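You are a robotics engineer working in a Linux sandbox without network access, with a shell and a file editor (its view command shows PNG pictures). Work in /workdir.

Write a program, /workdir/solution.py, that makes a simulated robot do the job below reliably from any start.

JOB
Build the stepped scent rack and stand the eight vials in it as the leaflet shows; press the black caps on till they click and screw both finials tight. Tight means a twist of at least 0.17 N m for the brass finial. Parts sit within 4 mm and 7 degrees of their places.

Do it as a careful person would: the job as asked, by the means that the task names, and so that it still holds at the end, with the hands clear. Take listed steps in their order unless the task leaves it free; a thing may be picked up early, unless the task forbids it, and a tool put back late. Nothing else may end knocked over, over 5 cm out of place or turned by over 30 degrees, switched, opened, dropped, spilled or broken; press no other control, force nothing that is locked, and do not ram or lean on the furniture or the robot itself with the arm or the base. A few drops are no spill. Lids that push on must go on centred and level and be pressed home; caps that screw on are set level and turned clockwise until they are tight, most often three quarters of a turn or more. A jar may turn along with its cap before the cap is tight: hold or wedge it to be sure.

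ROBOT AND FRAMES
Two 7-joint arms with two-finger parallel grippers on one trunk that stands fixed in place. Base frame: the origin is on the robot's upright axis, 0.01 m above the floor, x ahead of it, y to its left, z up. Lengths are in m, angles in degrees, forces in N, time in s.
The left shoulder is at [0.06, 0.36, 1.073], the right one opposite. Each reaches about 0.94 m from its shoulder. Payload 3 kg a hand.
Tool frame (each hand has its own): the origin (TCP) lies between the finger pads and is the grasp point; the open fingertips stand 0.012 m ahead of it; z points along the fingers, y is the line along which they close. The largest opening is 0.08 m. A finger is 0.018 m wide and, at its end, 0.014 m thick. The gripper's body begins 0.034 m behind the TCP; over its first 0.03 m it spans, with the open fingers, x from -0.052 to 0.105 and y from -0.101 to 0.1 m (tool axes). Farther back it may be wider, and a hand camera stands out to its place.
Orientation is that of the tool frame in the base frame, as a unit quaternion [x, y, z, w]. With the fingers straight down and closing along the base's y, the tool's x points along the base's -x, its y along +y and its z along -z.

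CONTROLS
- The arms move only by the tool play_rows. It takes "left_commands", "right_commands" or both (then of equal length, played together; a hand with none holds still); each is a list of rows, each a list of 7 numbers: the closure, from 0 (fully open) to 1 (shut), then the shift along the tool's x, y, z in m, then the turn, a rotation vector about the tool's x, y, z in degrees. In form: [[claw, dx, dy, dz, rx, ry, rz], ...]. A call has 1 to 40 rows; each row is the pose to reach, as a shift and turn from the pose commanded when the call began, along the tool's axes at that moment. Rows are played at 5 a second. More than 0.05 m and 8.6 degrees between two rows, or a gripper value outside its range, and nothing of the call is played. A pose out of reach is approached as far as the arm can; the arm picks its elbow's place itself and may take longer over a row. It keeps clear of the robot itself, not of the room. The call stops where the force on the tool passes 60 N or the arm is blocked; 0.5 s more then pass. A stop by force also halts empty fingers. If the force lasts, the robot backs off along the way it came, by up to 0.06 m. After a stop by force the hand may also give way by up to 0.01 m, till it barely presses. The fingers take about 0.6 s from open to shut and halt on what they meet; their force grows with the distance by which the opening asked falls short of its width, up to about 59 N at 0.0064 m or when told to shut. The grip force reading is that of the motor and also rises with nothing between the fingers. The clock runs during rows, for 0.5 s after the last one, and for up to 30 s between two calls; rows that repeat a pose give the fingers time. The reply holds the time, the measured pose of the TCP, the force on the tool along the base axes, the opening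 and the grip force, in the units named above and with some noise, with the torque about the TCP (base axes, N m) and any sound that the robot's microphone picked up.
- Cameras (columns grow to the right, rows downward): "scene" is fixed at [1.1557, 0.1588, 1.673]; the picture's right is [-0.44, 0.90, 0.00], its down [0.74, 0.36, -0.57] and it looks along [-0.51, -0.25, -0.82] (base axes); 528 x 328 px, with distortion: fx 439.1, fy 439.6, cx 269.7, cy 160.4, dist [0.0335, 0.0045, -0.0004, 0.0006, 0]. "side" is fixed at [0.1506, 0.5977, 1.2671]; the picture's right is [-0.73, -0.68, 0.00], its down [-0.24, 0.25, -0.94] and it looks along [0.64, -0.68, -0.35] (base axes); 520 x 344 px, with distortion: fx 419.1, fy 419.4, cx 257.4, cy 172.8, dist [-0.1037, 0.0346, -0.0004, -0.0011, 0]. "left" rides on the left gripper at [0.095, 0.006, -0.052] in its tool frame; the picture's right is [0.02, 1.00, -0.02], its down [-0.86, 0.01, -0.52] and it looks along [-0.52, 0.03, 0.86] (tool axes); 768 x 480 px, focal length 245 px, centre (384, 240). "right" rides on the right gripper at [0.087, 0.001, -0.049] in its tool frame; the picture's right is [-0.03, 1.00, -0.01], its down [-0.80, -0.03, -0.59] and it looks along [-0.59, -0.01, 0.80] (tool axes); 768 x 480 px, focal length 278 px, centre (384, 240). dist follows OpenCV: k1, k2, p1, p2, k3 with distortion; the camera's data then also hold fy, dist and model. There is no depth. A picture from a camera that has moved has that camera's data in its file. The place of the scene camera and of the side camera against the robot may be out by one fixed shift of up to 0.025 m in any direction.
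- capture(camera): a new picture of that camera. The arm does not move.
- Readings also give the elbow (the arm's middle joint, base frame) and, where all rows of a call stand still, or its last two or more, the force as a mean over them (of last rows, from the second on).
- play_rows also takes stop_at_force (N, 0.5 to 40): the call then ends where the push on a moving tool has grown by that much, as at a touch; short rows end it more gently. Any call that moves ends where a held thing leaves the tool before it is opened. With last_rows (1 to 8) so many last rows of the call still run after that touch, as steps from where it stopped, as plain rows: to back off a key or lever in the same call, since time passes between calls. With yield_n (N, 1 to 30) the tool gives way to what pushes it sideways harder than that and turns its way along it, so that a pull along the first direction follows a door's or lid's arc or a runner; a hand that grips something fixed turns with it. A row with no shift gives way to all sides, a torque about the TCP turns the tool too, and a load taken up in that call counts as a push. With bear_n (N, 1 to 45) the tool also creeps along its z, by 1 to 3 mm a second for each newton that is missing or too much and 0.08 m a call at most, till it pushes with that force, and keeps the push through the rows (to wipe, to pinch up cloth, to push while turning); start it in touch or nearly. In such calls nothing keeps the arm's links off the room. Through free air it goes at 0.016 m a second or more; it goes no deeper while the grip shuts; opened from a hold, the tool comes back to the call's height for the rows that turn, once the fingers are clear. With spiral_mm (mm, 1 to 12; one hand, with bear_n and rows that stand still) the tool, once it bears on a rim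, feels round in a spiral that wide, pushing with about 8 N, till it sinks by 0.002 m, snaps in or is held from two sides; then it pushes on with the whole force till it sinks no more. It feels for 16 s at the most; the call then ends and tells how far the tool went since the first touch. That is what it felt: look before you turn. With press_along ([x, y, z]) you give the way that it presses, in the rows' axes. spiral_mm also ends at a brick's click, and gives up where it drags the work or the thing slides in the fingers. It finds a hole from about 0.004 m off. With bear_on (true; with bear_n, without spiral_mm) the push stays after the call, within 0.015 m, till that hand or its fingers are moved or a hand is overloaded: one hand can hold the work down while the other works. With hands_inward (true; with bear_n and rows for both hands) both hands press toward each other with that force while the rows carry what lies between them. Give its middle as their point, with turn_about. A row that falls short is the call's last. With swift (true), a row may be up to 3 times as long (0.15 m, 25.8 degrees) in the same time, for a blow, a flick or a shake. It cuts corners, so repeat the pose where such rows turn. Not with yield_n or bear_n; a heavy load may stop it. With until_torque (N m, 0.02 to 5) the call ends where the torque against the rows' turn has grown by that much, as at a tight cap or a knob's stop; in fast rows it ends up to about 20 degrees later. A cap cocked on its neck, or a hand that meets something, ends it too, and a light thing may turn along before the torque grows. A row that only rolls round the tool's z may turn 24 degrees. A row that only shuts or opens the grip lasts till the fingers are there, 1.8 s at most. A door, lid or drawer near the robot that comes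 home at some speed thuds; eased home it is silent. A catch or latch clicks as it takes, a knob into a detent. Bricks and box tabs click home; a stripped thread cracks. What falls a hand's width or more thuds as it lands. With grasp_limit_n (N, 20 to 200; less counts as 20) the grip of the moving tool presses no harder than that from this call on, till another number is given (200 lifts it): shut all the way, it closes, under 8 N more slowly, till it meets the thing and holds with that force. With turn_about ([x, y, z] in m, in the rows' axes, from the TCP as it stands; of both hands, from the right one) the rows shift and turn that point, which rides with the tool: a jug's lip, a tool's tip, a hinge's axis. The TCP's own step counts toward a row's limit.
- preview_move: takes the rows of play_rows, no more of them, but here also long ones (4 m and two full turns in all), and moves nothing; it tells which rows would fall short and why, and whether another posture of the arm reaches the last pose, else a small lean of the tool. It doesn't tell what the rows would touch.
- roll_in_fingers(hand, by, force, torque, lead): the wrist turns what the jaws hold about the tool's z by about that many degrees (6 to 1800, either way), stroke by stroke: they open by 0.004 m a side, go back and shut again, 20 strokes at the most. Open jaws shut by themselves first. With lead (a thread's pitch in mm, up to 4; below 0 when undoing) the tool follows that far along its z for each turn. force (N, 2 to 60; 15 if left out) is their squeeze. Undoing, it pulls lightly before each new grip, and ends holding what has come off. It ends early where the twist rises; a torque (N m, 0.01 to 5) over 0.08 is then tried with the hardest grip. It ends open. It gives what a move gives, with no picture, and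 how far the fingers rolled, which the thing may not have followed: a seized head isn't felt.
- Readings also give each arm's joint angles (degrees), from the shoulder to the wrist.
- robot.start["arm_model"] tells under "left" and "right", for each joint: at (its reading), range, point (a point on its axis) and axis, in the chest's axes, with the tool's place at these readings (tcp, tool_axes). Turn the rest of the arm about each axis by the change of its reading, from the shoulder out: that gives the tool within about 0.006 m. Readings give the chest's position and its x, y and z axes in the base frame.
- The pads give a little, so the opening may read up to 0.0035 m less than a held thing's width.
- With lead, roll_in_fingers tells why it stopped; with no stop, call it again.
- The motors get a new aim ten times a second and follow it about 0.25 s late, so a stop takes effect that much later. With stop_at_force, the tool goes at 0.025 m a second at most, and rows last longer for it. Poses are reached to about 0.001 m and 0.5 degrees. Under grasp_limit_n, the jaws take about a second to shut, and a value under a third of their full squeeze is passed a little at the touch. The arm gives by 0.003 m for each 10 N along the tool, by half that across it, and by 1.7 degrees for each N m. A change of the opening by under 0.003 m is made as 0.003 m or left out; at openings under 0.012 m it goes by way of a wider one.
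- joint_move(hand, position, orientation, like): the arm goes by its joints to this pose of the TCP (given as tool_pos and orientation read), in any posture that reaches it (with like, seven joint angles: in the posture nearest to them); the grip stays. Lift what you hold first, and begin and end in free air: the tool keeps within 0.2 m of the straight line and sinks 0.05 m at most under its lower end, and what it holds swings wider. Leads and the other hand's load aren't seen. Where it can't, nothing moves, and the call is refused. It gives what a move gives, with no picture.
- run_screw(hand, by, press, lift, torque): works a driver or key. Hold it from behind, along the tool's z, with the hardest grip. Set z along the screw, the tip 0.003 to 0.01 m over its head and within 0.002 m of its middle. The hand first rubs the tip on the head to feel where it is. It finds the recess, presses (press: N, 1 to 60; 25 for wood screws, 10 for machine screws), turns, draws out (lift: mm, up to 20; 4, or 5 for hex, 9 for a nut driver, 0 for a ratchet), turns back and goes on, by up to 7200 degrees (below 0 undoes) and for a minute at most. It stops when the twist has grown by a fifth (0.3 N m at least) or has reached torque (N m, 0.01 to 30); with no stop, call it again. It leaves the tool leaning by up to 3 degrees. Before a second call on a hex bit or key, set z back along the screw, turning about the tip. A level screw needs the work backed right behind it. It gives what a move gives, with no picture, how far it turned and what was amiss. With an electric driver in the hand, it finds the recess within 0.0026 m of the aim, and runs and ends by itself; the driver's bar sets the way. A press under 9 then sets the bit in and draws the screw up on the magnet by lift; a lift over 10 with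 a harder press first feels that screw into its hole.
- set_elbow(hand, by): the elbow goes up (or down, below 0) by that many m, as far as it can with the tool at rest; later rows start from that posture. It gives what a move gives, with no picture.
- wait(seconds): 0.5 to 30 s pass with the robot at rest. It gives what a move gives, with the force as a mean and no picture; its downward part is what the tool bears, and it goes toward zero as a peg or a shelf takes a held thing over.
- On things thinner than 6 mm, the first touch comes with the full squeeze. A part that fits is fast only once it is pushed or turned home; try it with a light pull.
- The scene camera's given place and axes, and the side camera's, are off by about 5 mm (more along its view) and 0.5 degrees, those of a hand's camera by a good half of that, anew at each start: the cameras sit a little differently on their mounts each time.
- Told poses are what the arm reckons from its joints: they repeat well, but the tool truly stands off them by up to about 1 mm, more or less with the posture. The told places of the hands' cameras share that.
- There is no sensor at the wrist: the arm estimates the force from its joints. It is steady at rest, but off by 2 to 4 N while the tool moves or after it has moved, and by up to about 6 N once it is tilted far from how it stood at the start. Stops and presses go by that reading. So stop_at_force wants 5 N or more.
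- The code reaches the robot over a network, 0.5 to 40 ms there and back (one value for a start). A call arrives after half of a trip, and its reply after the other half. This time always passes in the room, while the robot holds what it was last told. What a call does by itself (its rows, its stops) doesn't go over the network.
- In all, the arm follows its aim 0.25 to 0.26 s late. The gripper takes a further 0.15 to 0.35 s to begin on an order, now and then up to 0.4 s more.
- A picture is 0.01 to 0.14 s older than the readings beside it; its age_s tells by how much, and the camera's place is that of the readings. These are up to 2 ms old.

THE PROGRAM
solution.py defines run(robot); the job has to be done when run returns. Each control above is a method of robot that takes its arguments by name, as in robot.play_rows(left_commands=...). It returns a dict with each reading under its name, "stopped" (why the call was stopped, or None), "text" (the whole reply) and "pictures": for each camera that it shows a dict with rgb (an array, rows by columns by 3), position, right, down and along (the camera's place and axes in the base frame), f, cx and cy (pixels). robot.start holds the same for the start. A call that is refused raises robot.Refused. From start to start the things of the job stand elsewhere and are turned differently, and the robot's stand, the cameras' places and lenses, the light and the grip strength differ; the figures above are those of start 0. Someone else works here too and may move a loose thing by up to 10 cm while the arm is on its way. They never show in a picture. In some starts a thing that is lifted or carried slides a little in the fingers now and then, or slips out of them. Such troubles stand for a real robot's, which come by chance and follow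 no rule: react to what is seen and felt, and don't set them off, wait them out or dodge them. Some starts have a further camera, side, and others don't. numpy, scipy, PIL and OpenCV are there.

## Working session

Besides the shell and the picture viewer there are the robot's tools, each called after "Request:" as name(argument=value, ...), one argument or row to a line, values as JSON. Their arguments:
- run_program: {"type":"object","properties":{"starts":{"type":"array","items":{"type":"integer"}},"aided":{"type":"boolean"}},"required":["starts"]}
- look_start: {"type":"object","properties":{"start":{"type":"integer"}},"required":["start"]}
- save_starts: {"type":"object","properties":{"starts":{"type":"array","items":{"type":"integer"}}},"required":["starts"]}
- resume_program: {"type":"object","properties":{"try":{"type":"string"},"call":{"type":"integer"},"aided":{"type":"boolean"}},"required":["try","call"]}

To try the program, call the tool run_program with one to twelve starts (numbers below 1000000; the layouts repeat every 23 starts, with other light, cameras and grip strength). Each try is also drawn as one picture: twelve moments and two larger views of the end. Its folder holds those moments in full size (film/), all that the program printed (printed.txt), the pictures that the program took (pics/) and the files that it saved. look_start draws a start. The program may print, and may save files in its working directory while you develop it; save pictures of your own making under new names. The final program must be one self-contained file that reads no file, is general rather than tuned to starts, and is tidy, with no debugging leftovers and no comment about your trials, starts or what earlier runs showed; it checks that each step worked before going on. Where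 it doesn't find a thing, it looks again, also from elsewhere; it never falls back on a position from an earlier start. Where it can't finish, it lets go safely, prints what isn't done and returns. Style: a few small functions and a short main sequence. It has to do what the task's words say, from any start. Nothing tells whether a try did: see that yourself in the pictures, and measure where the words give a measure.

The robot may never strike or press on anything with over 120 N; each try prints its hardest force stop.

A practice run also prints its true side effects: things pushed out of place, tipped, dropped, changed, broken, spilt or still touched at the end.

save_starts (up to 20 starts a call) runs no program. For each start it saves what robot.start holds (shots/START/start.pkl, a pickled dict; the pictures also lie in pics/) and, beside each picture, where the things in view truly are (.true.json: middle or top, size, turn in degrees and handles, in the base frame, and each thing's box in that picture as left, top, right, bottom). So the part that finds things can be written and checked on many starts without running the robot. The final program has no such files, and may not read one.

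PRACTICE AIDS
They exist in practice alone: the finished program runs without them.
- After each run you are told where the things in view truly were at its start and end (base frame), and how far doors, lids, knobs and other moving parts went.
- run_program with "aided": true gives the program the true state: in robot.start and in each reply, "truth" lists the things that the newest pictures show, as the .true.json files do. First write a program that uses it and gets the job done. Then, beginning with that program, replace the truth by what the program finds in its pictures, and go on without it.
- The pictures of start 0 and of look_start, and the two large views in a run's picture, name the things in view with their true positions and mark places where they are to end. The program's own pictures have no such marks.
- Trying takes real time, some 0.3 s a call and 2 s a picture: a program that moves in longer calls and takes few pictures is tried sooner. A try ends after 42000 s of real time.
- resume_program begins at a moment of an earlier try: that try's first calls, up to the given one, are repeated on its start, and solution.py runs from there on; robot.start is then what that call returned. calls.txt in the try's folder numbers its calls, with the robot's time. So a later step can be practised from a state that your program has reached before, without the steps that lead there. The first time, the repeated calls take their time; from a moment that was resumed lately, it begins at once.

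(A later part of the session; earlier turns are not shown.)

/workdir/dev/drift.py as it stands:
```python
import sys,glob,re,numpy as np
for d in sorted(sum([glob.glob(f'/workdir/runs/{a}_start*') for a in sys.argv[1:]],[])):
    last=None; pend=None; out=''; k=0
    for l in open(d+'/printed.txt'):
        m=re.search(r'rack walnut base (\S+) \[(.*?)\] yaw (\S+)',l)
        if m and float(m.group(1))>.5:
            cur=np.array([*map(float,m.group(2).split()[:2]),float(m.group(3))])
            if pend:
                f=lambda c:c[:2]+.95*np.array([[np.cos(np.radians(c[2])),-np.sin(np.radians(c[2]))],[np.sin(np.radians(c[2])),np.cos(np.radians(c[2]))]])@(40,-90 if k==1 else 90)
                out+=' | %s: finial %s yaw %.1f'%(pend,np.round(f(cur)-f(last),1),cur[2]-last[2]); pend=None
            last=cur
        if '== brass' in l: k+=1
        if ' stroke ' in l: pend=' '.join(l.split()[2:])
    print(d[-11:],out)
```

```bash
cd /workdir && python dev/drift.py 031; cat dev/g_job.py
```

```text
031_start63  | right 26 141 0: finial [ 0.9 -0.8] yaw 1.6 | right 26 151 0: finial [ 1.7 -0.6] yaw -0.4
031_start74  | right 12 60 48: finial [2.6 5.3] yaw 0.9 | left 13 23 40: finial [ 1.8 -0.8] yaw 0.2
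031_start79  | right 26 140 0: finial [ 1.2 -0.1] yaw 0.1 | right 26 155 0: finial [0.5 0.1] yaw -0.2
031_start85 
# ---------------------------------------------------------------- looking

KIT = [*((kind, "maple") for kind in RAILS), *[("side", "oak")] * 2, *(("vial", colour) for colour in VIAL_TINTS),
       *[("cap", "black")] * 4, *[("finial", "brass")] * 2]
NOWHERE = np.eye(4)
VIEWS = {"right": [((-0.10, -0.27, 0.20), 0, -10), ((-0.05, -0.17, 0.20), -70, -15), ((0.01, -0.15, 0.15), 0, 22),
                   ((-0.12, -0.06, 0.19), 0, -15), ((-0.10, 0.02, 0.20), 75, -5)],
         "left": [((-0.11, 0.17, 0.20), 0, -12), ((-0.07, 0.19, 0.21), 70, -15), ((-0.11, 0.31, 0.19), 0, -10),
                  ((-0.05, 0.30, 0.20), -85, -10), ((-0.04, 0.20, 0.21), -160, -20)]}


def find_base(arms):
    base, pictures = Part("base", "walnut", np.eye(4), 0.96), []
    grounds = [grid(np.arange(0.4, 1.1, 0.008), np.arange(-0.7, 0.7, 0.008), [z])[:, :, 0] for z in np.arange(0.75, 0.92, 0.02)]
    for arm in arms:
        arm.move(arm.home)
    for arm in arms:
        for x, y, z, yaw, lean in ((0.62, 0.38, 1.15, -10, -5), (0.70, 0.2, 1.17, 0, -15), (0.66, 0.02, 1.15, 10, -5)):
            arm.move(tool_at((x, y * arm.sign, z), yaw * arm.sign, lean))
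            pictures.append(arm.picture())
        arm.eye.grey = np.log(12 + np.percentile([p.rgb[::8, ::8] for p in pictures[-3:]], 97, (0, 1, 2))) - 0.82
        if search(base, pictures, grounds) > 0.68:
            return base
        arm.move(arm.home)
    raise Trouble("the base is not seen")


def overview(bench, swerve):
    """Pictures of the whole mat from both hands, which also calibrate their cameras."""
    felt, pictures = apply(bench.mat.pose, grid(np.linspace(-0.13, -0.08, 8), np.linspace(-0.16, 0.32, 40), [0])[:, :, 0]), []
    for arm in bench.arms:
        own = [picture_from(bench, arm, bench.mat.pose @ tool_at(place + swerve * 2 * MM * X, yaw + swerve, lean))
               for place, yaw, lean in VIEWS[arm.name]]
        calibrate(arm.eye, own)
        arm.eye.grey = np.log(12 + np.median(np.concatenate([p.sample(p.project(felt))[p.frames(felt)] for p in own]), 0))
        pictures += own
    return pictures


def find_rack(bench, pictures):
    """Places the rack anew; if it has been pushed far, its top rail or else its base tells where to."""
    top, play = [part for part in bench.rack if part.kind in ("base", *RAILS)][-1], play_of((8, 8, 1), (0, 0, 4))
    if fit(bench.rack, pictures, play, bench.parts) < 0.5:
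        found, ground = copy.copy(top), bench.grounds(top, 4 * MM)[0] * (1, 1, 0) + top.pose[2, 3] * Z
        if search(found, pictures, [ground], bench.loose) > 0.45:
            turn = wrapped(2 * (yaw_of(found.pose) - yaw_of(top.pose))) / 2
            push = pose_at(found.middle, turn) @ pose_at(-top.middle)
            note("PUSHED", found, 1, top)
            for part in bench.rack:
                part.pose = push @ part.pose
    note("rack", bench.base, fit(bench.rack, pictures, play, bench.parts))


def take_stock(bench, swerve=0):
    """Finds the rack and all loose parts: where they were last seen, or else anywhere on the bench."""
    pictures, base = overview(bench, swerve), bench.base
    if len(bench.rack) > 1:
        find_rack(bench, pictures)
    elif settle(base, pictures, ()) < 0.5:
        note("BASE", base, search(base, pictures, bench.grounds(base, 6 * MM)))
    if not swerve:
        bench.lay_out()
    lost = [part for part in bench.loose if not part.pose[2, 3] or confirm(part, pictures, bench.parts) < 0.55]
    for part in lost:
        part.pose, part.shape = NOWHERE, shape_of(part.kind, base.shape.scale)
    for part in lost:
        support = search(part, pictures, bench.grounds(part), bench.parts)
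        note("found", part, support)
    vials = [part for part in bench.loose if part.kind == "vial"]
    if len(vials) > 4:
        sort_colours(vials, pictures, bench.parts)


def learn_order(bench):
    """Looks at the leaflet from near by, and from other sides if need be."""
    for yaw, lean in ((0, 22), (-20, 28), (20, 16)):
        with contextlib.suppress(Trouble):
            view = bench.mat.pose @ tool_at((0.01, -0.15, 0.15), yaw, lean)
            return read_leaflet(copy.copy(bench.leaflet), picture_from(bench, bench.arms[0], view))
    raise Trouble("the leaflet cannot be read")


def park(bench, arm):
    if not near(arm.aim, arm.home, 0.02, 10):
        arm.move(arm.above(max(0, bench.mat.pose[2, 3] + 0.25 - arm.aim[2, 3])))
        with contextlib.suppress(Trouble):
            arm.move(arm.home)
        arm.unwind()


def clear_above(bench, arm, pose, room):
    while bench.clearance(arm, arm.within_reach(pose)) < room:
        pose = shifted(pose, 5 * MM * Z)
    return arm.within_reach(pose)


def travel(bench, arm, pose):
    """Parks the other hand and takes this one by the lowest clear way to a pose, or as near above it as is clear."""
    for other in bench.arms:
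        if other is not arm:
            park(bench, other)
    start, goal = (clear_above(bench, arm, end, 3 * MM if arm.load else 0.01) for end in (arm.aim, pose))
    if not arm.load and arm.width < OPEN:
        arm.move(start)
        arm.width = OPEN
    room = min(0.02, *(bench.clearance(arm, end) - 2 * MM for end in (start, goal)))
    lowest = max(start[2, 3], goal[2, 3])
    for height in (None, *np.arange(lowest, lowest + 0.21, 0.03)):
        tops = [arm.within_reach(shifted(end, Z * (height - end[2, 3]))) for end in (start, goal) if height]
        if all(bench.clearance(arm, each) > room for each in arm.way([start, *tops, goal], 0.02)):
            break
    arm.move(start, *tops, goal)


def picture_from(bench, arm, view):
    travel(bench, arm, view)
    return arm.picture()


def look(bench, arm, pose, height):
    """Two pictures from above a tool pose, one from each side."""
    views = [shifted(pose, height * Z + aside * pose[:3, 1]) for aside in (-0.035, 0.035)]
    return [picture_from(bench, arm, view) for view in sorted(views, key=lambda view: length((view - arm.aim)[:3, 3]))]


def find_again(bench, part, pictures):
    """Places a part anew from close pictures."""
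    before=part.moved(part.pose)
    support, least = confirm(part, pictures, bench.parts), {"cap": 0.66, "finial": 0.58}.get(part.kind, 0.5)
    note("settled", part, support, before)
    if support < least + 0.1:
        elsewhere = copy.copy(part)
        better = search(elsewhere, pictures, bench.grounds(part), [other for other in bench.parts if other is not part])
        note("sought", elsewhere, better, before)
        support, part.pose = max((support, part.pose), (better - 0.03, elsewhere.pose), key=first_of)
    if support < least:
        part.pose = NOWHERE
        raise Trouble("it is not seen")


class Seat:
    """Where a part goes: down by a depth from one or two mouths, each a spot on a part of the rack."""

    def __init__(self, depth, *mouths):
        self.mouths, self.depth = mouths, depth * mouths[0][0].shape.size

    def pose(self, bench, pictures=()):
        mouths, everything = [], bench.parts
        if pictures:
            support = fit(bench.rack, pictures, play_of((2, 2, 0.7), (0, 0, 1)), everything)
            note("rack", bench.base, support)
            if support < 0.35:
                raise Trouble("the rack is not where it was")
        for part, spot in self.mouths:
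            local, others = part.moved(part.pose), [other for other in everything if other is not part]
            if pictures:
                support = fit([local], pictures, play_of((1, 1, 0.3)), others, part.at(*spot)[:3, 3], 0.062 if part is bench.base else 0.025)
                note("mouth", local, support, part)
            mouths.append(local.at(*spot)[:3, 3])
        x, y, _ = mouths[-1] - mouths[0]
        return pose_at(np.mean(mouths, 0) - self.depth * Z, math.degrees(math.atan2(-x, y)) if y else yaw_of(bench.base.pose))


def check_seated(bench, arm, part, seat, proud):
    """Looks whether the part sits level in its seat, or proud of it by no more than is allowed."""
    pictures = look(bench, arm, arm.aim, 0.02)
    goal = seat.pose(bench, pictures)
    support = settle(part, pictures, bench.parts)
    note("placed", part, support, part.moved(goal))
    x, y, z = part.middle - part.moved(goal).middle
    if support < 0.45 or math.hypot(x, y) > 3 * MM or z > proud + 2 * MM or tilt_of(part.pose) > 6:
        raise Trouble("it does not sit in its place")
    part.pose = shifted(goal, (x, y, 0)) if part.kind == "finial" else goal


# ---------------------------------------------------------------- handling

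HOPS = [np.zeros(3)] + [pose_at(yaw=yaw)[:3, 0] * radius * MM for radius, yaws in (
    (1.1, (0, 180, 90, 270)), (1.7, (45, 225, 135, 315)), (2.3, (0, 180))) for yaw in yaws]
PROUD = {"cap": 2 * MM, "finial": 6.4 * MM}  # how far above its seat a part rests before it is fastened
PRESS = 53.0  # N, the most that a cap is pressed with
TIGHT, FIRM = 0.19, 0.3  # N m; the twist is read with noise, so low readings count only as a mean of three


def lower(arm, pose, slack, hops):
    """Lowers the tool to a pose by touch; where it is caught early, it hops aside and tries again."""
    for index, hop in enumerate(hops):
        if index:
            arm.move(shifted(arm.aim, 2 * MM * Z), shifted(pose, hop + Z * (arm.aim[2, 3] - pose[2, 3] + 2 * MM)))
        reply = arm.feel(shifted(pose, hop), step=3 * MM)
        note("lower", index, (arm.pose - pose)[:3, 3] / MM, reply)
        if arm.pose[2, 3] - pose[2, 3] < slack:
            return True
    return False


def approach(bench, part, goal):
    """Plans a carry and brings the hand over the part, till a close look bears the plan out."""
    for turn in range(6):
        plan, before = plan_carry(bench, part, goal), part.pose
        note("plan", plan, part)
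        find_again(bench, part, look(bench, plan.arm, part.pose @ plan.pick @ plan.grasp.pose, 0.055))
        if plan.arm.is_wound() and turn < 2:
            note("WOUND", plan.arm.name, np.round(plan.arm.joints))
            park(bench, plan.arm)
        elif near(before, part.pose, 5 * MM, 8):
            return plan
    raise Trouble("it does not stay in one place")


def reach_round(bench, arm, grasp, tool):
    """Lowers the open fingers round a part."""
    travel(bench, arm, shifted(tool, 0.03 * Z))
    arm.grip(grasp.opening)
    arm.move(shifted(tool, 0.03 * Z))
    if not lower(arm, tool, 2.5 * MM, HOPS[:5]):
        raise Trouble("the fingers do not get round it")


def check_grip(arm, grasp):
    if not -4 * MM < arm.opening - grasp.width < 1.5 * MM:
        raise Trouble("the fingers do not hold it")


def pick(bench, part, plan):
    arm, grasp, tool = plan.arm, plan.grasp, part.pose @ plan.pick @ plan.grasp.pose
    reach_round(bench, arm, grasp, tool)
    arm.grip(0, 30 if part.kind == "vial" else 200)
    note("grip", round(arm.opening / MM, 1), round(grasp.width / MM, 1))
    check_grip(arm, grasp)
    x, _, z = (inverse(arm.pose) @ tool)[:3, 3]
    arm.load, part.held, part.taken = part, pose_at((x, 0, z)) @ inverse(grasp.pose), part.pose @ plan.pick
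    arm.move(arm.above(0.03))


def feel_load(part, picture):
    """Corrects how the part lies in the fingers, in case it has slid."""
    view, kept, slid = copy.copy(picture), part.moved(part.held), part.moved(part.held)
    view.told, view.tool = view.eye.mount, np.eye(4)
    support = fit([kept], [view], play_of((0.15, 0.7, 0.5), 0.2), around=np.zeros(3))
    note("held", kept, support, part.moved(part.held))
    better = [fit([slid], [view], play_of((1.5, 1, 4), (0.5, 7, 0.5)), around=np.zeros(3)) for _ in range(2)][-1]
    before, after = (view.project(apply(pose, part.shape.skin)) for pose in (part.held, slid.pose))
    has_slid = better > support + 0.02 and length(after - before).mean() > 3
    if has_slid: note("slid", slid, better, part.moved(part.held))
    part.held = slid.pose if has_slid else kept.pose
    picture.load = part.moved(picture.tool @ part.held)


def hover(bench, arm, place, depth=0.0):
    """Brings the load over a place; returns a picture of both."""
    picture = picture_from(bench, arm, shifted(place @ inverse(arm.load.held), (depth + 0.022) * Z))
    feel_load(arm.load, picture)
    return picture


def set_down(arm, place, depth=0.0, proud=0.0):
    """Lowers the load to a place that lies a depth under its mouth; returns whether it got there."""
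    tool = place @ inverse(arm.load.held)
    arm.move(shifted(tool, (depth + 0.018) * Z), shifted(tool, (depth + 4 * MM) * Z))
    return lower(arm, shifted(tool, -3 * MM * Z), 3 * MM + min(proud + 4 * MM, (proud + depth) / 2 or 1), HOPS if depth else HOPS[:1])


def release(arm, room=0.008):
    if arm.load:
        arm.load.pose, arm.load = arm.pose @ arm.load.held, None
    arm.grip(min(OPEN, arm.opening + room))
    arm.move(arm.above(0.035))


def put_back(bench, arm):
    """Sets what a hand still holds down where it was taken from."""
    for unwind in (False, True):
        with contextlib.suppress(Trouble):
            if arm.load:
                arm.move(arm.above(0.03))
                if unwind:
                    park(bench, arm)
                hover(bench, arm, arm.load.taken)
                set_down(arm, arm.load.taken)
            return


def free_hands(bench):
    """Empties and parks the hands after a failed step."""
    for arm in bench.arms:
        put_back(bench, arm)
        with contextlib.suppress(Trouble):
            if arm.width == 0 and arm.opening > 3 * MM:
                release(arm)
            park(bench, arm)


def insert(bench, arm, seat, turn):
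    """Puts the load into its seat, looking anew whenever it does not go in."""
    for leeway in (0, 0.7 * MM, 1.4 * MM):
        picture = hover(bench, arm, seat.pose(bench) @ turn, seat.depth)
        if set_down(arm, seat.pose(bench, [picture]) @ turn, seat.depth, PROUD.get(arm.load.kind, 0) + leeway):
            return
        arm.move(arm.above(0.02))
    raise Trouble("it does not go into its place")


def press_home(arm, cap):
    """Presses on a cap with the shut fingertips, straight down and harder and harder, till it clicks."""
    tip = np.clip(20 * -arm.aim[2, 0], -6, 6) * MM * X + 12 * MM * Z
    tool = rigid(arm.aim[:3, :3], cap.at(z=15)[:3, 3]) @ pose_at(-tip)
    arm.grip(0)
    arm.move(shifted(tool, 4 * MM * Z))
    free = arm.force
    arm.feel(shifted(tool, -8 * MM * Z))
    touch = arm.aim
    note("top", (arm.pose - tool)[:3, 3] / MM)
    for _ in range(12):
        if not arm.clicked:
            step = np.clip((arm.force - free - PRESS * Z) * (0.12, 0.12, 0.35), -5, 5) * MM
            arm.play([shifted(arm.aim, share * step) for share in (0.5, 1, 1, 1)], grasp_limit_n=200)
            note("press", round((arm.force - free)[2]), arm.force - free, (arm.pose - tool)[:3, 3] / MM, (arm.aim - tool)[:3, 3] / MM, "snap" * arm.clicked)
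    arm.move(touch, shifted(touch, 0.02 * Z))


def carry(bench, part, seat):
    """Takes the part to its seat, by way of free spots where one grasp will not do; returns the hand."""
    for _ in range(4):
        goal = seat.pose(bench)
        plan = approach(bench, part, goal)
        pick(bench, part, plan)
        if plan.relay:
            hover(bench, plan.arm, plan.place)
            set_down(plan.arm, plan.place)
        else:
            insert(bench, plan.arm, seat, inverse(goal) @ plan.place)
        release(plan.arm, plan.grasp.opening - plan.arm.opening)
        if not plan.relay:
            return plan.arm
    raise Trouble("no hand gets it to its place")


def turn_once(arm, grasp, stroke, wanted):
    """One stroke of screwing, bearing down so that the rack stays; returns the steps turned and the twist held at the end."""
    free, done, low = arm.twist, len(stroke) - 1, [shifted(pose, -3 * MM * Z) for pose in stroke]
    arm.grip(0)
    check_grip(arm, grasp)
    arm.play(low[:1], grasp_limit_n=200)
    if arm.play(low[1:], until_torque=wanted + 0.03)["stopped"]:
        done = int(np.argmin([length(turn_of(inverse(pose) @ arm.pose)) for pose in stroke]))
        for done in range(done + 1, min(done + 6, len(stroke))):
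            arm.play(low[done - 1:done + 1], grasp_limit_n=200)
            if arm.twist - free > wanted + 0.06:
                break
    held = arm.twist
    arm.grip(grasp.opening)
    return done, held - arm.twist


def screw_tight(bench, part):
    """Turns a finial that sits on its pin, stroke by stroke, till it holds against the twist asked for."""
    arm, grasp, stroke = plan_stroke(bench, part)
    note("stroke", arm.name, len(stroke), round(yaw_of(stroke[0])), round(180 - tilt_of(stroke[0])))
    reach_round(bench, arm, grasp, stroke[0])
    turned, twists = 0, [0, 0, 0]
    while turned < 9 * 360:
        tight = np.mean(twists[-3:]) > TIGHT
        steps, held = turn_once(arm, grasp, stroke, FIRM if tight else TIGHT)
        turned += max(steps, 4) * STROKE_STEP
        if steps < len(stroke) - 1 or held > 0.1: note("twist", turned, steps, round(held, 2), "torque")
        if tight or held > FIRM + 0.05:
            arm.move(arm.above(0.035))
            return arm
        arm.play(stroke[steps::-1])
        twists.append(held)
    raise Trouble("it does not get tight")


# ---------------------------------------------------------------- the job

def put_in(bench, part, seat):
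    check_seated(bench, carry(bench, part, seat), part, seat, PROUD.get(part.kind, 0))


def press_on(bench, part, seat):
    """Puts on a cap; one that has clicked is never taken up again, as the rack would come with it."""
    if not any(arm.clicked for arm in bench.arms):
        arm = carry(bench, part, seat)
        press_home(arm, part)
        if not arm.clicked:
            raise Trouble("it does not click")


def tighten(bench, part, seat):
    check_seated(bench, screw_tight(bench, part), part, seat, -0.5 * MM)


def persist(step, bench, part, seat):
    """Does a step; where it fails, frees the hands, looks over the whole bench and tries another way."""
    for swerve in (0, 12, -12, 20, -6):
        try:
            if swerve:
                take_stock(bench, swerve)
            return step(bench, part, seat)
        except Trouble as trouble:
            why = f"{part.name}: {trouble}"
            note("TROUBLE", why)
            bench.failed += bench.planned
            free_hands(bench)
    raise Trouble(why)


def mount(bench, kind, seat, colour=None):
    """Fits the handiest loose part of that kind into the seat."""
    choice = [part for part in bench.loose if part.kind == kind and colour in (None, part.colour)]
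    part = min(choice, key=lambda part: carries(bench, part, [seat.pose(bench)], 2)[0].cost)
    note("==", part.name)
    for arm in bench.arms:
        arm.clicked = False
    persist(press_on if kind == "cap" else put_in, bench, part, seat)
    bench.loose.remove(part)
    bench.rack.append(part)
    if kind == "finial":
        persist(tighten, bench, part, seat)
    part.pose = seat.pose(bench)
    return part


def build(bench, colours):
    sides = [mount(bench, "side", Seat(BASE_TOP - SLOT_FLOOR, (bench.base, (0, y, BASE_TOP)))) for y in (-SPAN, SPAN)]
    pins = [[(side, (x, 0, top + PIN)) for side in sides] for x, top in STEPS]
    rails = [mount(bench, RAILS[step], Seat(PIN, *pins[step])) for step in (0, 1)]
    for pin in pins[0] + pins[1]:
        mount(bench, "cap", Seat(PIN - RAIL_TOP, pin))
    rails.append(mount(bench, RAILS[2], Seat(PIN, *pins[2])))
    for pin in pins[2]:
        mount(bench, "finial", Seat(PIN - RAIL_TOP, pin))
    wells = [(rail, (0, y, RAIL_TOP)) for rail in rails for y in WELLS[rail.kind]]
    for well, colour in sorted(zip(wells, colours), key=lambda each: -rails.index(each[0][0])):
        mount(bench, "vial", Seat(RAIL_TOP - WELL_FLOOR, well), colour)


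def run(robot):
    try:
        arms = [Arm(robot, "right"), Arm(robot, "left")]
        base = find_base(arms)
        bench = Bench(arms, base, [Part(kind, colour, NOWHERE, base.shape.scale) for kind, colour in KIT])
        watch(bench)
        take_stock(bench)
        build(bench, learn_order(bench))
        for arm in arms:
            park(bench, arm)
        note("DONE")
    except Trouble as trouble:
        print(f"Not done: {trouble}. That step and those after it are left undone.")
```

```bash
cd /workdir && grep -n "== brass" runs/031_start85/printed.txt; awk '/== brass/{f=1} f' runs/031_start85/printed.txt | cut -c1-200 | head -60; ls runs/031_start85 | head -20
```

```text
160:344/69 == brass finial
344/69 == brass finial
344/69 plan right 5[w24/34 30/18>20/18]
348/71 settled brass finial 0.82 d[0.7 0.  0. ] r[0. 0. 0.]
352/71 lower 0 [-0.1 -0.1  0.7] 
353/71 grip 23.2 24.4
355/71 HEARD heard: thud | stopped in row 6 (right hand): the held thing left the tool; the commanded pose is now the measured one
355/71 OFF [ 11.1  11.3 -68.9] [-2.3  0.4 -7.5] heard: thud | stopped in row 6 (right hand): the held thing left the tool; the commanded pose is now the measured one
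355/71 LOST 0.0 [ 42.1   1.  103.4] heard: thud | stopped in row 6 (right hand): the held thing left the tool; the commanded pose is now the measured one
355/71 TROUBLE brass finial: it slipped out of the fingers
356/71 HEARD heard: thud, thud
369/76 calibrated 0.7 0.7 0.7
382/81 calibrated 0.73 0.73 0.72
382/81 rack walnut base 0.63 [836.8 -31.5 835.2] yaw 4.9 tilt 0
382/81 found brass finial 0.00 [659.9 180.9 830. ] yaw -174.0 tilt 88
382/81 plan right RELAY 23[w24/34 6/23>80/48]
386/81 OFF [-1.6  1.5 -2.8] [-0.2 -0.   0.2] 
389/83 settled brass finial 0.00 d[ -1.8   3.2 -12.4] r[-16.6  33.3  -0.4]
389/83 sought brass finial 0.50 d[83.2 47.2 33.8] r[ -1.3 -16.9 -28.7]
389/83 TROUBLE brass finial: it is not seen
402/88 calibrated 0.72 0.72 0.72
415/93 calibrated 0.65 0.65 0.65
415/93 rack walnut base 0.58 [835.7 -31.8 835.5] yaw 5.0 tilt 0
415/93 found brass finial 0.00 [658.8 162.2 825.8] yaw -175.3 tilt 75
415/93 plan right RELAY 27[w24/34 5/10>80/48]
420/93 OFF [2.8 1.2 0.4] [0.1 0.5 0.1] 
423/95 settled brass finial 0.00 d[ -1.7  -1.  -12.4] r[-5.7  2.5 -0.1]
423/95 sought brass finial 0.00 d[ 321.5 -445.6   12.3] r[-107.6   -4.2  139.4]
423/95 TROUBLE brass finial: it is not seen
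436/100 calibrated 0.72 0.72 0.72
449/105 calibrated 0.59 0.59 0.59
449/105 rack walnut base 0.54 [836.3 -31.5 835. ] yaw 5.1 tilt 0
449/105 found brass finial 0.00 [805.5 280.6 837.5] yaw 118.0 tilt 77
449/105 plan left RELAY 28[w24/34 -61/12>-130/48]
453/107 settled brass finial 0.27 d[-2.1 -0.3  6.8] r[-12.4   9.    0.2]
453/107 sought brass finial 0.35 d[-128.4  -84.5    7. ] r[ 69.  -65.4  37.1]
453/107 TROUBLE brass finial: it is not seen
466/112 calibrated 0.67 0.67 0.67
479/117 calibrated 0.71 0.7 0.71
479/117 rack walnut base 0.59 [836.2 -31.9 835.2] yaw 4.9 tilt 0
479/117 found brass finial 0.00 [661.1 156.8 831.2] yaw 177.1 tilt 92
479/117 plan left RELAY 24[w24/34 -3/27>-130/48]
484/119 settled brass finial 0.00 d[-1.7  1.6 14.8] r[ 3.4 -3.5  0. ]
484/119 sought brass finial 0.72 d[296.4 274.7  -1.1] r[167.9  13.  -52. ]
484/119 TROUBLE brass finial: no hand can get at it
Not done: brass finial: no hand can get at it. That step and those after it are left undone.
                                                                                                                                                                                                        
calls.txt
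film
film.png
p001.pkl
p002.pkl
p003.pkl
p004.pkl
p005.pkl
p006.pkl
p007.pkl
p008.pkl
p009.pkl
p010.pkl
p011.pkl
p012.pkl
p013.pkl
p014.pkl
p015.pkl
p016.pkl
p017.pkl
```

```bash
cd /workdir && cat dev/e_arm.py dev/f_plan.py dev/dbg.py
```

```text
# ---------------------------------------------------------------- arms

OPEN = 0.08
TOUCH = 6.0  # N


class Arm:
    def __init__(self, robot, name):
        self.robot, self.name, self.sign = robot, name, 1 if name == "left" else -1
        self.shoulder = np.add(robot.start["chest position"], (0.06, 0.36 * self.sign, 0))
        self.home = tool_at(self.shoulder + (0.39, 0.12 * self.sign, 0.07))
        self.read(robot.start)
        self.aim, self.width, self.load, self.clicked = self.pose, min(self.opening, OPEN), None, False
        self.easy_joints, self.eye = self.joints, Eye(inverse(self.pose) @ told_pose(self.shot()))

    def read(self, reply):
        keys = "tool_pos", "orientation", "opening", "wrist_force", "moment", "joint angles"
        place, turn, self.opening, force, moment, self.joints = (reply[f"{self.name}_{key}"] for key in keys)
        self.pose, self.force, self.twist = rigid(Rotation.from_quat(turn).as_matrix(), place), np.array(force), moment[2]
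        for sound in re.findall("snap|click|pop", str(reply.get("heard"))):
            self.clicked = sound != "pop"
        if re.search("heard: (?!snap)", reply["text"]): note("HEARD", reply)
        return reply

    def shot(self):
        return self.robot.capture(camera=self.name)["pictures"][self.name]

    def picture(self):
        return Picture(self.shot(), self.eye, round(self.opening, 4))

    def posture(self, pose):
        """At a tool pose: the reach left, the last joint's angle from the middle of its range, and the wrist's bend."""
        x, y, z = apply(inverse(pose), self.shoulder) + 0.207 * Z
        aside = math.hypot(x, y) - 0.088
        span = math.hypot(z, aside)
        bend = math.degrees(math.atan2(aside, -z) - math.acos(min(1, (span + 0.0475 / span) / 0.786))) - 12
        return 0.713 - span, wrapped(math.degrees(math.atan2(y, x)) + 45 * self.sign), bend

    def within_reach(self, pose):
        while self.posture(pose)[0] < 0:
            pose = shifted(pose, 2 * MM * unit((self.shoulder - pose[:3, 3]) * (1, 1, 0)))
        return pose

    def above(self, height):
        return self.within_reach(shifted(self.aim, height * Z))

    def way(self, stations, step=0.04):
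        """Tool poses along straight lines through the stations, rolling the way round that the wrist allows."""
        for start, end in zip(stations, stations[1:]):
            roll = self.posture(start)[1] - self.posture(end)[1]
            *_, z, w = Rotation.from_matrix((inverse(start) @ end)[:3, :3]).as_quat()
            roll += wrapped(2 * math.degrees(math.atan2(z, w)) - roll)
            rest = inverse(start) @ end @ pose_at(yaw=-roll)
            count = 1 + int(max(length(rest[:3, 3]) / step, length(turn_of(rest) + roll * Z) / 8))
            for share in np.arange(1, count + 1) / count:
                yield start @ twist(share * np.r_[rest[:3, 3], np.radians(turn_of(rest))]) @ pose_at(yaw=share * roll)

    def play(self, poses, **how):
        """Plays tool poses as rows, keeping track of the pose that the arm is told to hold."""
        steps = [inverse(self.aim) @ pose for pose in poses]
        rows = [np.r_[1 - self.width / OPEN, step[:3, 3], turn_of(step)].tolist() for step in steps]
        try:
            reply = self.read(self.robot.play_rows(**{f"{self.name}_commands": rows}, **how))
        except self.robot.Refused as refusal:
            raise Trouble(str(refusal)) from None
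        self.aim, along = poses[-1], unit(poses[-1][:3, 3] - self.aim[:3, 3])
        if reply["stopped"]:
            self.aim = shifted(self.aim, along * (along @ (self.pose - self.aim)[:3, 3]))
        error = inverse(self.aim) @ self.pose
        if "now the measured" in reply["text"]:
            trust = 1.0
        else:
            trust = 0.0 if how or "out of reach" in reply["text"] else 0.2 if near(self.aim, self.pose, 3 * MM, 2) else 0.8
        if not near(self.aim, self.pose, 3 * MM, 2) and not how: note("OFF", error[:3, 3] / MM, turn_of(error), reply)
        self.aim = self.aim @ twist(trust * np.r_[error[:3, 3], np.radians(turn_of(error))])
        if self.load and (self.opening < 3 * MM or "left the tool" in reply["text"]):
            self.load = None
            note("LOST", self.opening, (self.pose - poses[0])[:3, 3] / MM, reply)
            raise Trouble("it slipped out of the fingers")
        return reply

    def move(self, *stations):
        poses = [*self.way([self.aim, *stations]), stations[-1], stations[-1]]
        for first in range(0, len(poses), 21):
            stopped = self.play([*self.way([self.aim, poses[first]], 0.048), *poses[first + 1:first + 21]])["stopped"]
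            if not stopped and not near(self.pose, self.aim, 8 * MM, 4):
                note("JOINTS", self.joints)
                stopped = self.play([*self.way([self.aim, self.pose]), self.pose])["stopped"] or "the arm falls short"
            if stopped:
                raise Trouble(stopped)

    def feel(self, pose, step=2 * MM):
        """Goes slowly toward the pose, till the tool touches something."""
        step = max(step, length((pose - self.aim)[:3, 3]) / 39)
        return self.play([*self.way([self.aim, pose], step)], stop_at_force=TOUCH)

    def grip(self, width, force=200):
        self.width = width
        self.play([self.aim], grasp_limit_n=force)

    def is_wound(self):
        """Whether the shoulder or the forearm has wound itself toward the end of its range."""
        return max(abs(self.joints[0]), abs(self.joints[2]), abs(self.joints[4]) - 20) > 110

    def unwind(self):
        """Brings the parked arm into the posture that it had at first."""
        place, turn = self.home[:3, 3].tolist(), Rotation.from_matrix(self.home[:3, :3]).as_quat().tolist()
        with contextlib.suppress(self.robot.Refused):
            self.read(self.robot.joint_move(hand=self.name, position=place, orientation=turn, like=list(self.easy_joints)))
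            self.aim = self.pose


# ---------------------------------------------------------------- planning

STROKE_STEP = 7.5  # degrees
LEANS = (6, 12, 18, 25, 32, 40, 48, 65, 90, 110, 135)
Grasp = collections.namedtuple("Grasp", "pose width opening cost")
Plan = collections.namedtuple("Plan", "cost arm grasp pick place relay", defaults=[None] * 5)


class Bench:
    """The hands, the parts as last seen, the fixed things round them, and the tool poses that did not work."""

    def __init__(self, arms, base, loose):
        self.arms, self.base, self.rack, self.loose = arms, base, [base], loose
        self.planned, self.failed = [], []
        self.lay_out()

    def lay_out(self):
        self.mat = Part("mat", "grey", self.base.pose, self.base.shape.scale)
        self.leaflet = Part("leaflet", "white", self.base.pose @ pose_at((0.104, -0.166, 0.036), 0, -60), 0.475)

    @property
    def parts(self):
        return self.rack + self.loose

    def grounds(self, part, cell=3 * MM):
        """A grid of points at which the part may rest: on the table, the mat or the rack."""
        points = apply(self.mat.pose, grid(np.arange(-0.21, 0.17, cell), np.arange(-0.47, 0.47, cell), [0])[:, :, 0])
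        points[..., 2] += 7 * MM * (part.kind in WELLS) - np.clip(self.mat.gaps(points), 0, 1)
        for under in self.rack:
            top = points * (1, 1, 0) + Z * (under.pose[2, 3] + under.shape.bounds[1, 2] - MM)
            if under is not part and under.kind in ("base", *RAILS):
                points = np.where(under.gaps(top)[..., None] < 0, top, points)
        return [points]

    def gaps(self, points, but=None, most=0.03):
        """The least distance from the points to each thing, the mat first."""
        points = np.ascontiguousarray(points.T)
        box = points.min(1) - most, points.max(1) + most
        return np.array([thing.gap(points, box, most) for thing in (self.mat, self.leaflet, *self.parts) if thing is not but])

    def clearance(self, arm, pose):
        """The least distance to anything else from the hand with its load, or from the empty hand at any opening."""
        if arm.load:
            points = [hand_shape(round(arm.opening, 3)).skin[::2], apply(arm.load.held, arm.load.shape.skin)]
        else:
            points = [hand_shape(OPEN * third / 3).skin[third::4] for third in range(4)]
        return self.gaps(apply(pose, np.concatenate(points)), arm.load).min()

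    def crowding(self, part, pose, grasp):
        """The cost of how near the hand comes to other things when it holds the part at that pose."""
        hand = hand_shape(grasp.opening).skin
        points = apply(pose @ grasp.pose, hand)
        fingers, body = self.gaps(points[hand[:, 2] > -0.03], part, 4 * MM), self.gaps(points[hand[:, 2] <= -0.03], part, 9 * MM)
        fingers[0] = self.mat.gaps(points[hand[:, 2] > -0.01] + 2 * MM * Z).min()
        repeats = sum(abs(tool - pose @ grasp.pose).sum(0) @ (1, 1, 1, 100) < 1 for tool in self.failed)
        return (np.maximum(1 - fingers / (4 * MM), 0) ** 4 * 12 + np.maximum(1 - body / (9 * MM), 0) ** 4 * 40).sum() + 4 * repeats


def holds_of(part):
    """Where the fingertips may go on a part (mm): spot, heading, width held, room to spare, most lean and cost."""
    if part.kind in WELLS:
        wells = WELLS[part.kind]
        return [((0, (a + b) / 2, 6), yaw, b - a - 25.2, 25.2 - 14 / part.shape.scale, 40, 0)
                for a, b in zip(wells, wells[1:]) for yaw in (0,)]
    if part.kind == "side":
        faces = [((x, 0, 67), yaw, 10, room, 40, abs(x - 30) / 15 + 5 / room)
                 for x in (30, 54) for yaw in (0, 180) for room in (10, 3.5)]
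        return faces + [((28.4, y, 66 - abs(y)), yaw, 62.6, 10, 50, 5 + abs(y)) for y in (0, -5, 5) for yaw in (90, 270)]
    levels = {"cap": [(2.5, 15.8, 0), (6, 15.8, 4)], "finial": [(3.5, 25, 0), (7, 25, 4)],
              "vial": [(21, 23.8, 0), (41, 12, 1.5)]}[part.kind]
    return [((x, 0, z), 0, width, room, 135, cost + 5 / room + abs(x))
            for z, width, cost in levels for x, room in ((0, 10), (0, 5), (-4, 6), (4, 6))]


def grasps_of(part, holds):
    """The holds at every lean at which the pads cover enough of the part and the gripper's body stays off it."""
    part = part.moved(np.eye(4))
    for spot, yaw, width, room, most, cost in holds:
        width, opening = width * part.shape.size, round((width + room) * part.shape.size, 4)
        pad, hand = grid(np.arange(-8, 9) * MM, [width / 2], np.arange(-6, 11) * MM), hand_shape(opening).skin
        body = hand[(hand[:, 2] < -0.0335) & (abs(hand[:, 0]) > 0.011)]
        for lean in [0] + [sign * angle for angle in LEANS for sign in (-1, 1) if angle <= most]:
            tips = 5 * math.cos(math.radians(lean)) + 9 * abs(math.sin(math.radians(lean)))
            pose = tool_at(np.multiply(spot, part.shape.size) + tips * MM * Z, yaw, lean) @ pose_at(-7 * MM * Z)
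            if (part.gaps(apply(pose, pad)) < 0.35 * MM).sum() > 16 and part.gaps(apply(pose, body)).min() > MM:
                yield Grasp(pose, width, opening, cost)


def turns_of(part, pose):
    """The turns that leave a part as it is."""
    if part.kind in ROUND:
        return [pose_at(yaw=yaw + math.degrees(math.atan2(pose[2, 1], pose[2, 0]))) for yaw in range(0, 360, 15)]
    return [pose_at(yaw=yaw) for yaw in range(0, 360, 180 if part.kind in WELLS else 360)]


def strain(arm, tool):
    """The cost of a tool pose for an arm."""
    lean, yaw, (x, y, _) = 180 - tilt_of(tool), yaw_of(tool), tool[:3, 3] - arm.shoulder
    if lean > 52:
        return math.inf
    spare, wrist, bend = arm.posture(tool)
    spare = min(spare, arm.posture(shifted(tool, 0.03 * Z))[0])
    if spare < 0 or abs(wrist) > 156 or bend < -27:
        return math.inf
    backwards = abs(wrapped(yaw - math.degrees(math.atan2(y, x)) + 168 * arm.sign)) < 35
    return (lean / 18) ** 2 + backwards * lean / 5 + (wrist / 130) ** 4 + (yaw / 180) ** 2 + math.exp(-spare / 0.01)


def best_turn(bench, arm, part, pose, grasp, bound, slant=False):
    """The cheapest of the equal ways to hold the part at a pose, or at a slant from which it rocks into it."""
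    best, turns = (math.inf, None), turns_of(part, pose)
    if slant and tilt_of(pose) < 5:
        turns = [turn @ pose_at(2.5 * MM * Z, 0, math.copysign(17, grasp.pose[0, 2])) for turn in turns]
    for cost, turn in sorted(((strain(arm, pose @ turn @ grasp.pose), turn) for turn in turns), key=first_of):
        if cost < min(bound, best[0]):
            best = min(best, (cost + bench.crowding(part, pose @ turn, grasp), turn), key=first_of)
    return best


def carries(bench, part, goals, weight):
    """For each goal, the cheapest way to take the part there in one grasp."""
    plans, slant = [Plan(math.inf)] * len(goals), part.kind in ROUND and tilt_of(part.pose) > 45
    for grasp in sorted(grasps_of(part, holds_of(part)), key=lambda grasp: grasp.cost - tilt_of(grasp.pose) / 18):
        for arm in bench.arms:
            first, pick = best_turn(bench, arm, part, part.pose, grasp, min(40, max(plan.cost for plan in plans)))
            for index, goal in enumerate(goals):
                bound = (min(60, plans[index].cost) - first - grasp.cost) / weight
                second, place = best_turn(bench, arm, part, goal, grasp, bound, slant) if bound > 0 else (math.inf, None)
                if second < bound:
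                    plans[index] = Plan(first + grasp.cost + weight * second, arm, grasp, pick, goal @ place)
    return plans


def free_spots(bench, part, resting):
    """Some poses on the mat at which the part could rest in that way, apart from everything else."""
    for y in (-300, -200, -100, 0, 100, 200, 300):
        poses = [bench.mat.at(x, y + dy, 3) @ resting for x in range(-125, 30, 25) for dy in (-33, 0, 33)]
        rooms = [bench.gaps(apply(pose, part.shape.skin[::3]), part) for pose in poses]
        rooms = [min(gaps[1:]) * (gaps[0] > 2 * MM) - 0.01 * pose[0, 3] for gaps, pose in zip(rooms, poses)]
        if max(rooms) > 4 * MM:
            yield shifted(poses[np.argmax(rooms)], -3 * MM * Z)


def best_carry(bench, part, goal, relays=None):
    """The best way to the goal, or to a spot where the part stands upright or lies with its top toward the robot."""
    direct = part.kind not in ROUND or tilt_of(part.pose) < 5
    best = carries(bench, part, [goal], 2)[0] if direct else Plan(math.inf)
    lying = [pose for poses in rest_poses(part) for pose in poses if pose[0, 2] < -0.999 and tilt_of(part.pose) > 45]
    across = [pose_at(yaw=yaw) for yaw in (-90, 90) if part.kind not in ROUND]
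    inland = [shifted(pose, 0.05 * X) for pose in lying]  # what can roll is best kept from the table's edge
    ways = [(np.eye(4), 7), *((pose, 20) for pose in across + inland), *((pose, 28) for pose in lying)]
    for resting, detour in ways[:relays]:
        spots = list(free_spots(bench, part, resting)) if best.cost > detour + 3 else []
        for plan, spot in sorted(zip(carries(bench, part, spots, 1) if spots else [], spots), key=lambda each: each[0].cost):
            if plan.cost + detour < best.cost:
                here, part.pose = part.pose, spot
                rest, part.pose = best_carry(bench, part, goal, int(tilt_of(spot) > 45)).cost, here
                best = min(best, plan._replace(cost=plan.cost + detour + rest, relay=True), key=first_of)
    return best


def plan_carry(bench, part, goal):
    plan = best_carry(bench, part, goal)
    if plan.arm is None:
        raise Trouble("no hand can get at it")
    bench.planned = [pose @ plan.grasp.pose for pose in (part.pose @ plan.pick, plan.place)]
    return plan


def plan_stroke(bench, part):
    """The hand, the grasp and the tool poses of the longest clockwise stroke round a seated finial."""
    options = []
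    for grasp, arm in itertools.product(grasps_of(part, holds_of(part)[:1]), bench.arms):
        poses = [part.pose @ pose_at(yaw=-STROKE_STEP * step) for step in range(48)]
        clear = [strain(arm, pose @ grasp.pose) < 9 and arm.posture(pose @ grasp.pose)[0] > 0.012 for pose in poses]
        handicap = (180 - tilt_of(grasp.pose)) / 8
        if min(sum(clear), 26) - handicap > max((option[0] for option in options), default=0):
            clear = [good and bench.crowding(part, pose, grasp) < 2 for good, pose in zip(clear, poses)]
            for good, steps in itertools.groupby(range(96), lambda step: clear[step % 48]):
                steps = list(steps)
                steps = steps[max(0, len(steps) // 2 - 13):][:26]
                stroke = [shifted(poses[step % 48] @ grasp.pose, Z * (steps[0] - step) * MM / 48) for step in steps]
                if good and len(steps) > 5:
                    options.append((len(steps) - handicap, arm, grasp, stroke))
    if not options:
        raise Trouble("no hand can turn it")
    _, arm, grasp, stroke = max(options, key=first_of)
    bench.planned = stroke[:1]
    return arm, grasp, stroke




# ======== development hooks
import pickle, time
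np.set_printoptions(precision=1,suppress=True,linewidth=170)
_S={'n':0,'calls':0}
def watch(b): _S['bench']=b
def extra(rep):
    known=('time:','left_','right_','chest','left j','right j')
    t=' | '.join(l for l in rep['text'].split('\n') if not l.startswith(known))
    import re
    return re.sub(r'stopped in row (\d+) \(\w+ hand\): the force on the tool changed by as much as was asked.*?got','touch',t)[:300]
def note(tag,*a):
    if tag=='fits': return
    if a and isinstance(a[0],Part):
        p=a[0]; s='%s %.2f'%(p.name,a[1])
        if len(a)>2: s+=' d%s r%s'%((p.middle-a[2].middle)/MM,turn_of(inverse(a[2].pose)@p.pose))
        else: s+=' %s yaw %.1f tilt %.0f'%(p.middle/MM,yaw_of(p.pose),tilt_of(p.pose))
    elif a and isinstance(a[0],Plan):
        pl,part=a; u=part.pose@pl.pick@pl.grasp.pose; v=pl.place@pl.grasp.pose
        s='%s%s %.0f[w%.0f/%.0f %.0f/%.0f>%.0f/%.0f]'%(pl.arm.name,' RELAY' if pl.relay else '',pl.cost,pl.grasp.width*1000,pl.grasp.opening*1000,yaw_of(u),180-tilt_of(u),yaw_of(v),180-tilt_of(v))
    else: s=' '.join(extra(x) if isinstance(x,dict) else str(x) for x in a)
    print('%d/%d'%(_S['calls'],_S['n']),tag,s,flush=True)
_picture=Arm.picture
def _pic(self):
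    p=_picture(self); _S['n']+=1; b=_S.get('bench')
    d=dict(png=cv2.imencode('.png',p.rgb)[1],f=p.focal,centre=p.centre,told=p.told,open=self.opening,arm=self.name,eye=(self.eye.mount,self.eye.error,self.eye.grey),call=_S['calls'])
    if b: d.update(parts=[(q.kind,q.colour,q.pose,q.shape.scale) for q in b.parts],rack=len(b.rack),held=[getattr(q,'held',None) for q in b.parts],mat=b.mat.pose)
    pickle.dump(d,open('p%03d.pkl'%_S['n'],'wb'))
    return p
Arm.picture=_pic
class Done(Exception): pass
def stop_here(arm,part,grasp,tool):
    b=_S['bench']
    pickle.dump(dict(aim=arm.aim,held=part.held,grasp=tuple(grasp),tool=tool,parts=[(q.kind,q.colour,q.pose,q.shape.scale) for q in b.parts]),open('stop.pkl','wb')); raise Done
class Count:
    def __init__(s,r): s.r=r; s.start=r.start; s.Refused=r.Refused
    def __getattr__(s,n):
        def f(**k):
            _S['calls']+=1
            return getattr(s.r,n)(**k)
        return f
_run=run
def run(robot):
    try: _run(Count(robot))
    except Done: pass
    except Exception:
        import traceback; print(traceback.format_exc()[-900:])
    print(' '*3000+'end')
```

```bash
cd /workdir && for f in runs/0{17,18,19,2*,3*}_start*/printed.txt; do if grep -q "LOST\| slid " $f; then echo "## $f $(grep -c DONE $f)"; awk '/ == /{p=$0} / grip /{g=$0} /LOST/{print "   ",p,"|",g,"|",substr($0,1,70)} / slid /{print "   ",g,"|",substr($0,1,90)}' $f; fi; done 2>/dev/null | cut -c1-190; ls -d runs/0{19,2*,3*}_start* | wc -l
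```

```text
## runs/017_start19/printed.txt 0
    345/75 grip 21.6 23.1 | 350/77 slid brass finial 0.72 d[0.4 0.1 0.1] r[-0.8 -3.4 -0. ]
    651/105 grip 22.0 23.1 | 656/107 slid brass finial 0.72 d[ 1.8  0.  -0.3] r[ -0.8 -16.   -0.1]
    651/105 grip 22.0 23.1 | 684/109 slid brass finial 0.72 d[-0.3  0.1  0.7] r[-0.3 -5.2 -0.1]
    651/105 grip 22.0 23.1 | 741/113 slid brass finial 0.78 d[0.2 0.1 0.1] r[ 0.1 -2.4 -0. ]
## runs/017_start3/printed.txt 0
    130/39 grip 14.6 15.8 | 135/41 slid black cap 0.94 d[ 1.  -0.  -1.1] r[-0.1  0.2  0. ]
## runs/017_start6/printed.txt 0
    151/45 grip 14.4 15.6 | 156/47 slid black cap 0.91 d[-1.3 -0.   0.7] r[0.2 0.2 0. ]
    174/51 grip 14.1 15.6 | 179/53 slid black cap 0.92 d[-1.8 -0.   1.2] r[ 0.1 -0.4  0. ]
    199/57 grip 14.1 15.6 | 204/59 slid black cap 0.83 d[-2.  -0.1  1.8] r[ 0.   5.5 -0. ]
    653/105 grip 23.1 24.1 | 743/113 slid brass finial 0.63 d[ 0.3 -0.  -0.6] r[-0.6 -6.3 -0. ]
## runs/019_start19/printed.txt 1
    489/109 grip 10.4 11.2 | 492/110 slid red vial 0.83 d[ 1.3  0.1 -2.9] r[ 0.5 -1.3  0. ]
## runs/019_start2/printed.txt 1
    41/15 grip 9.1 9.8 | 45/16 slid oak side 0.81 d[-1.2 -0.1  6.1] r[ 0.1 -3.   0.2]
    192/55 grip 29.0 30.3 | 195/56 slid maple two well rail 0.87 d[ 0.1 -0.1  1.3] r[0.1 2.2 0.3]
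    455/99 grip 22.2 23.4 | 458/100 slid yellow vial 0.76 d[-0.8 -0.2  2.6] r[-0.1 -0.3  0. ]
## runs/021_start5/printed.txt 0
    97/31 grip 8.6 9.3 | 100/32 slid oak side 0.74 d[ 2.7 -0.1  8.1] r[-0.1 -4.1  0.2]
## runs/023_start16/printed.txt 1
    43/16 grip 9.2 9.7 | 47/17 slid oak side 0.72 d[ 2.6 -0.1  2.9] r[ 0.  -2.  -0.1]
    71/22 == oak side | 95/27 grip 9.2 9.7 | 96/27 LOST 0.0 [-0.1 -0.4 -0. ] stopped in row 3 (left hand): the held
    71/22 == oak side | 129/39 grip 9.2 9.7 | 130/39 LOST 0.0 [-0.2 -0.5  0.1] stopped in row 3 (left hand): the hel
    164/51 grip 9.2 9.7 | 167/52 slid oak side 0.64 d[ 1.6 -0.1 -0.9] r[-0.   1.8  0.2]
    262/71 grip 14.8 15.6 | 276/73 slid black cap 0.77 d[ 0.4 -0.  -3.3] r[-0.2  1.5  0. ]
    355/98 grip 14.4 15.6 | 368/100 slid black cap 0.88 d[-1.2 -0.4 -2.2] r[ 0.1  3.5 -0. ]
    422/115 grip 14.4 15.6 | 435/117 slid black cap 0.74 d[-1.3 -0.3 -4.2] r[-0.2  0.2 -0. ]
    472/129 grip 14.4 15.6 | 485/131 slid black cap 0.58 d[ 9.3 -0.6 -7.2] r[-1.  13.5  0.1]
    521/143 grip 14.4 15.6 | 534/145 slid black cap 0.75 d[-0.5 -0.1 -4.2] r[-0.7 -1.4 -0. ]
    1142/221 grip 22.2 23.2 | 1145/222 slid orange vial 0.73 d[2.  0.2 2.8] r[ 0.2 -1.2 -0. ]
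## runs/023_start5/printed.txt 1
    43/16 grip 8.6 9.3 | 46/17 slid oak side 0.69 d[3.1 0.2 2.8] r[-0.1 -9.9  0.2]
    595/88 grip 21.1 22.1 | 598/89 slid blue vial 0.80 d[ 0.8 -0.  -2. ] r[ 0.5 -1.   0. ]
## runs/023_start9/printed.txt 0
    116/36 grip 14.4 15.3 | 129/38 slid black cap 0.89 d[-0.5  0.1 -2.5] r[ 0.1  0.9 -0. ]
## runs/025_start16/printed.txt 1
    68/19 grip 9.2 9.7 | 71/20 slid oak side 0.66 d[0.5 0.1 3.7] r[ 0.1 -3.   0.2]
    126/32 grip 21.1 22.2 | 154/34 slid maple three well rail 0.77 d[ 0.8 -0.   4.2] r[-0.2  0.   0.1]
    428/88 grip 22.9 24.1 | 431/89 slid brass finial 0.78 d[-0.7 -0.3  4.6] r[-0.4  0.5 -0. ]
    1225/148 == red vial | 1232/150 grip 21.8 23.2 | 1234/150 LOST 0.0085 [ 36.6 -75.9   0.3] stopped in row 4 (left hand):
## runs/026_start53/printed.txt 1
    97/28 grip 8.8 9.6 | 101/29 slid oak side 0.85 d[ 4.2 -0.2 -0.8] r[ 0.2  0.2 -0.1]
    497/107 == brass finial | 505/109 grip 22.8 23.7 | 507/109 LOST 0.0 [ 28.6 -27.5  -1.6] stopped in row 5 (right hand): th
## runs/026_start54/printed.txt 1
    47/16 grip 8.6 9.2 | 51/17 slid oak side 0.85 d[-1.1 -0.1  5.6] r[-0.3 -5.1 -0.1]
    97/29 == maple three well rail | 104/31 grip 20.1 20.9 | 105/31 LOST 0.0 [-0.1  0.2  0.2] stopped in row 3 (right hand): the he
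## runs/026_start57/printed.txt 1
    499/92 grip 22.6 23.6 | 502/93 slid teal vial 0.68 d[-0.  -0.  -1.5] r[ 0.1 -2.4 -0. ]
## runs/027_start64/printed.txt 0
    135/31 grip 20.9 22.2 | 138/32 slid maple three well rail 0.88 d[ 1.  -0.   2.9] r[0.2 7.7 0.4]
    248/46 == maple two well rail | 258/48 grip 28.8 30.0 | 259/48 LOST 0.0 [0.7 0.  0.7] stopped in row 3 (right hand): the held 
    399/72 == brass finial | 431/77 grip 23.1 24.4 | 432/77 LOST 0.0 [0.2 0.4 0.5] stopped in row 3 (right hand): the held 
## runs/027_start67/printed.txt 1
    88/24 == maple three well rail | 100/26 grip 20.4 21.8 | 101/26 LOST 0.0 [ 0.5 -1.1  0.3] stopped in row 3 (right hand): the he
    140/38 grip 20.4 21.8 | 143/39 slid maple three well rail 0.90 d[ 0.2 -0.1  3.9] r[ 0.2 -0.9  0.1]
## runs/027_start68/printed.txt 1
    229/48 grip 28.8 30.2 | 232/49 slid maple two well rail 0.87 d[ 1.  -0.   2.9] r[0.5 0.5 0.3]
    356/60 grip 23.0 24.5 | 359/61 slid brass finial 0.89 d[ 0.4 -0.   3.4] r[-0.3 -0.5 -0. ]
## runs/030_start53/printed.txt 1
    112/29 == maple three well rail | 121/31 grip 20.6 21.8 | 123/31 LOST 0.0 [-4.3 22.5 96.9] stopped in row 5 (right hand): the he
## runs/030_start62/printed.txt 1
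    53/16 grip 8.6 9.8 | 57/17 slid oak side 0.81 d[ 0.7  0.3 -2. ] r[-0.4  0.8  0.3]
    144/32 grip 20.9 22.3 | 147/33 slid maple three well rail 0.82 d[ 0.4 -0.1  4.6] r[-0.   0.5  0.1]
    862/101 grip 10.4 11.7 | 865/102 slid orange vial 0.79 d[ 2.9 -0.   2.5] r[-0.4 -1.   0. ]
    883/106 grip 22.3 23.3 | 886/107 slid green vial 0.61 d[0.2 0.  1.1] r[ 0.  -9.3  0. ]
    883/106 grip 22.3 23.3 | 911/108 slid green vial 0.79 d[ 0.2 -0.3 -0.7] r[-1.5  5.4  0. ]
## runs/030_start64/printed.txt 1
    115/31 grip 20.9 22.2 | 118/32 slid maple three well rail 0.88 d[0.5 0.1 0.9] r[0.3 3.1 0.2]
    646/100 grip 22.0 23.2 | 649/101 slid orange vial 0.85 d[ 1.   0.1 -1.7] r[ 0.1 -1.  -0. ]
## runs/031_start74/printed.txt 1
    53/16 grip 8.5 9.3 | 56/17 slid oak side 0.79 d[ 1.3 -0.1  5.2] r[-0.4 -9.6 -0.1]
## runs/031_start85/printed.txt 0
    270/52 == maple two well rail | 283/54 grip 28.4 30.0 | 284/54 LOST 0.0 [ 0.6 -0.6  0.4] stopped in row 3 (right hand): the he
    344/69 == brass finial | 353/71 grip 23.2 24.4 | 355/71 LOST 0.0 [ 42.1   1.  103.4] heard: thud | stopped in row 6 (ri
44
```

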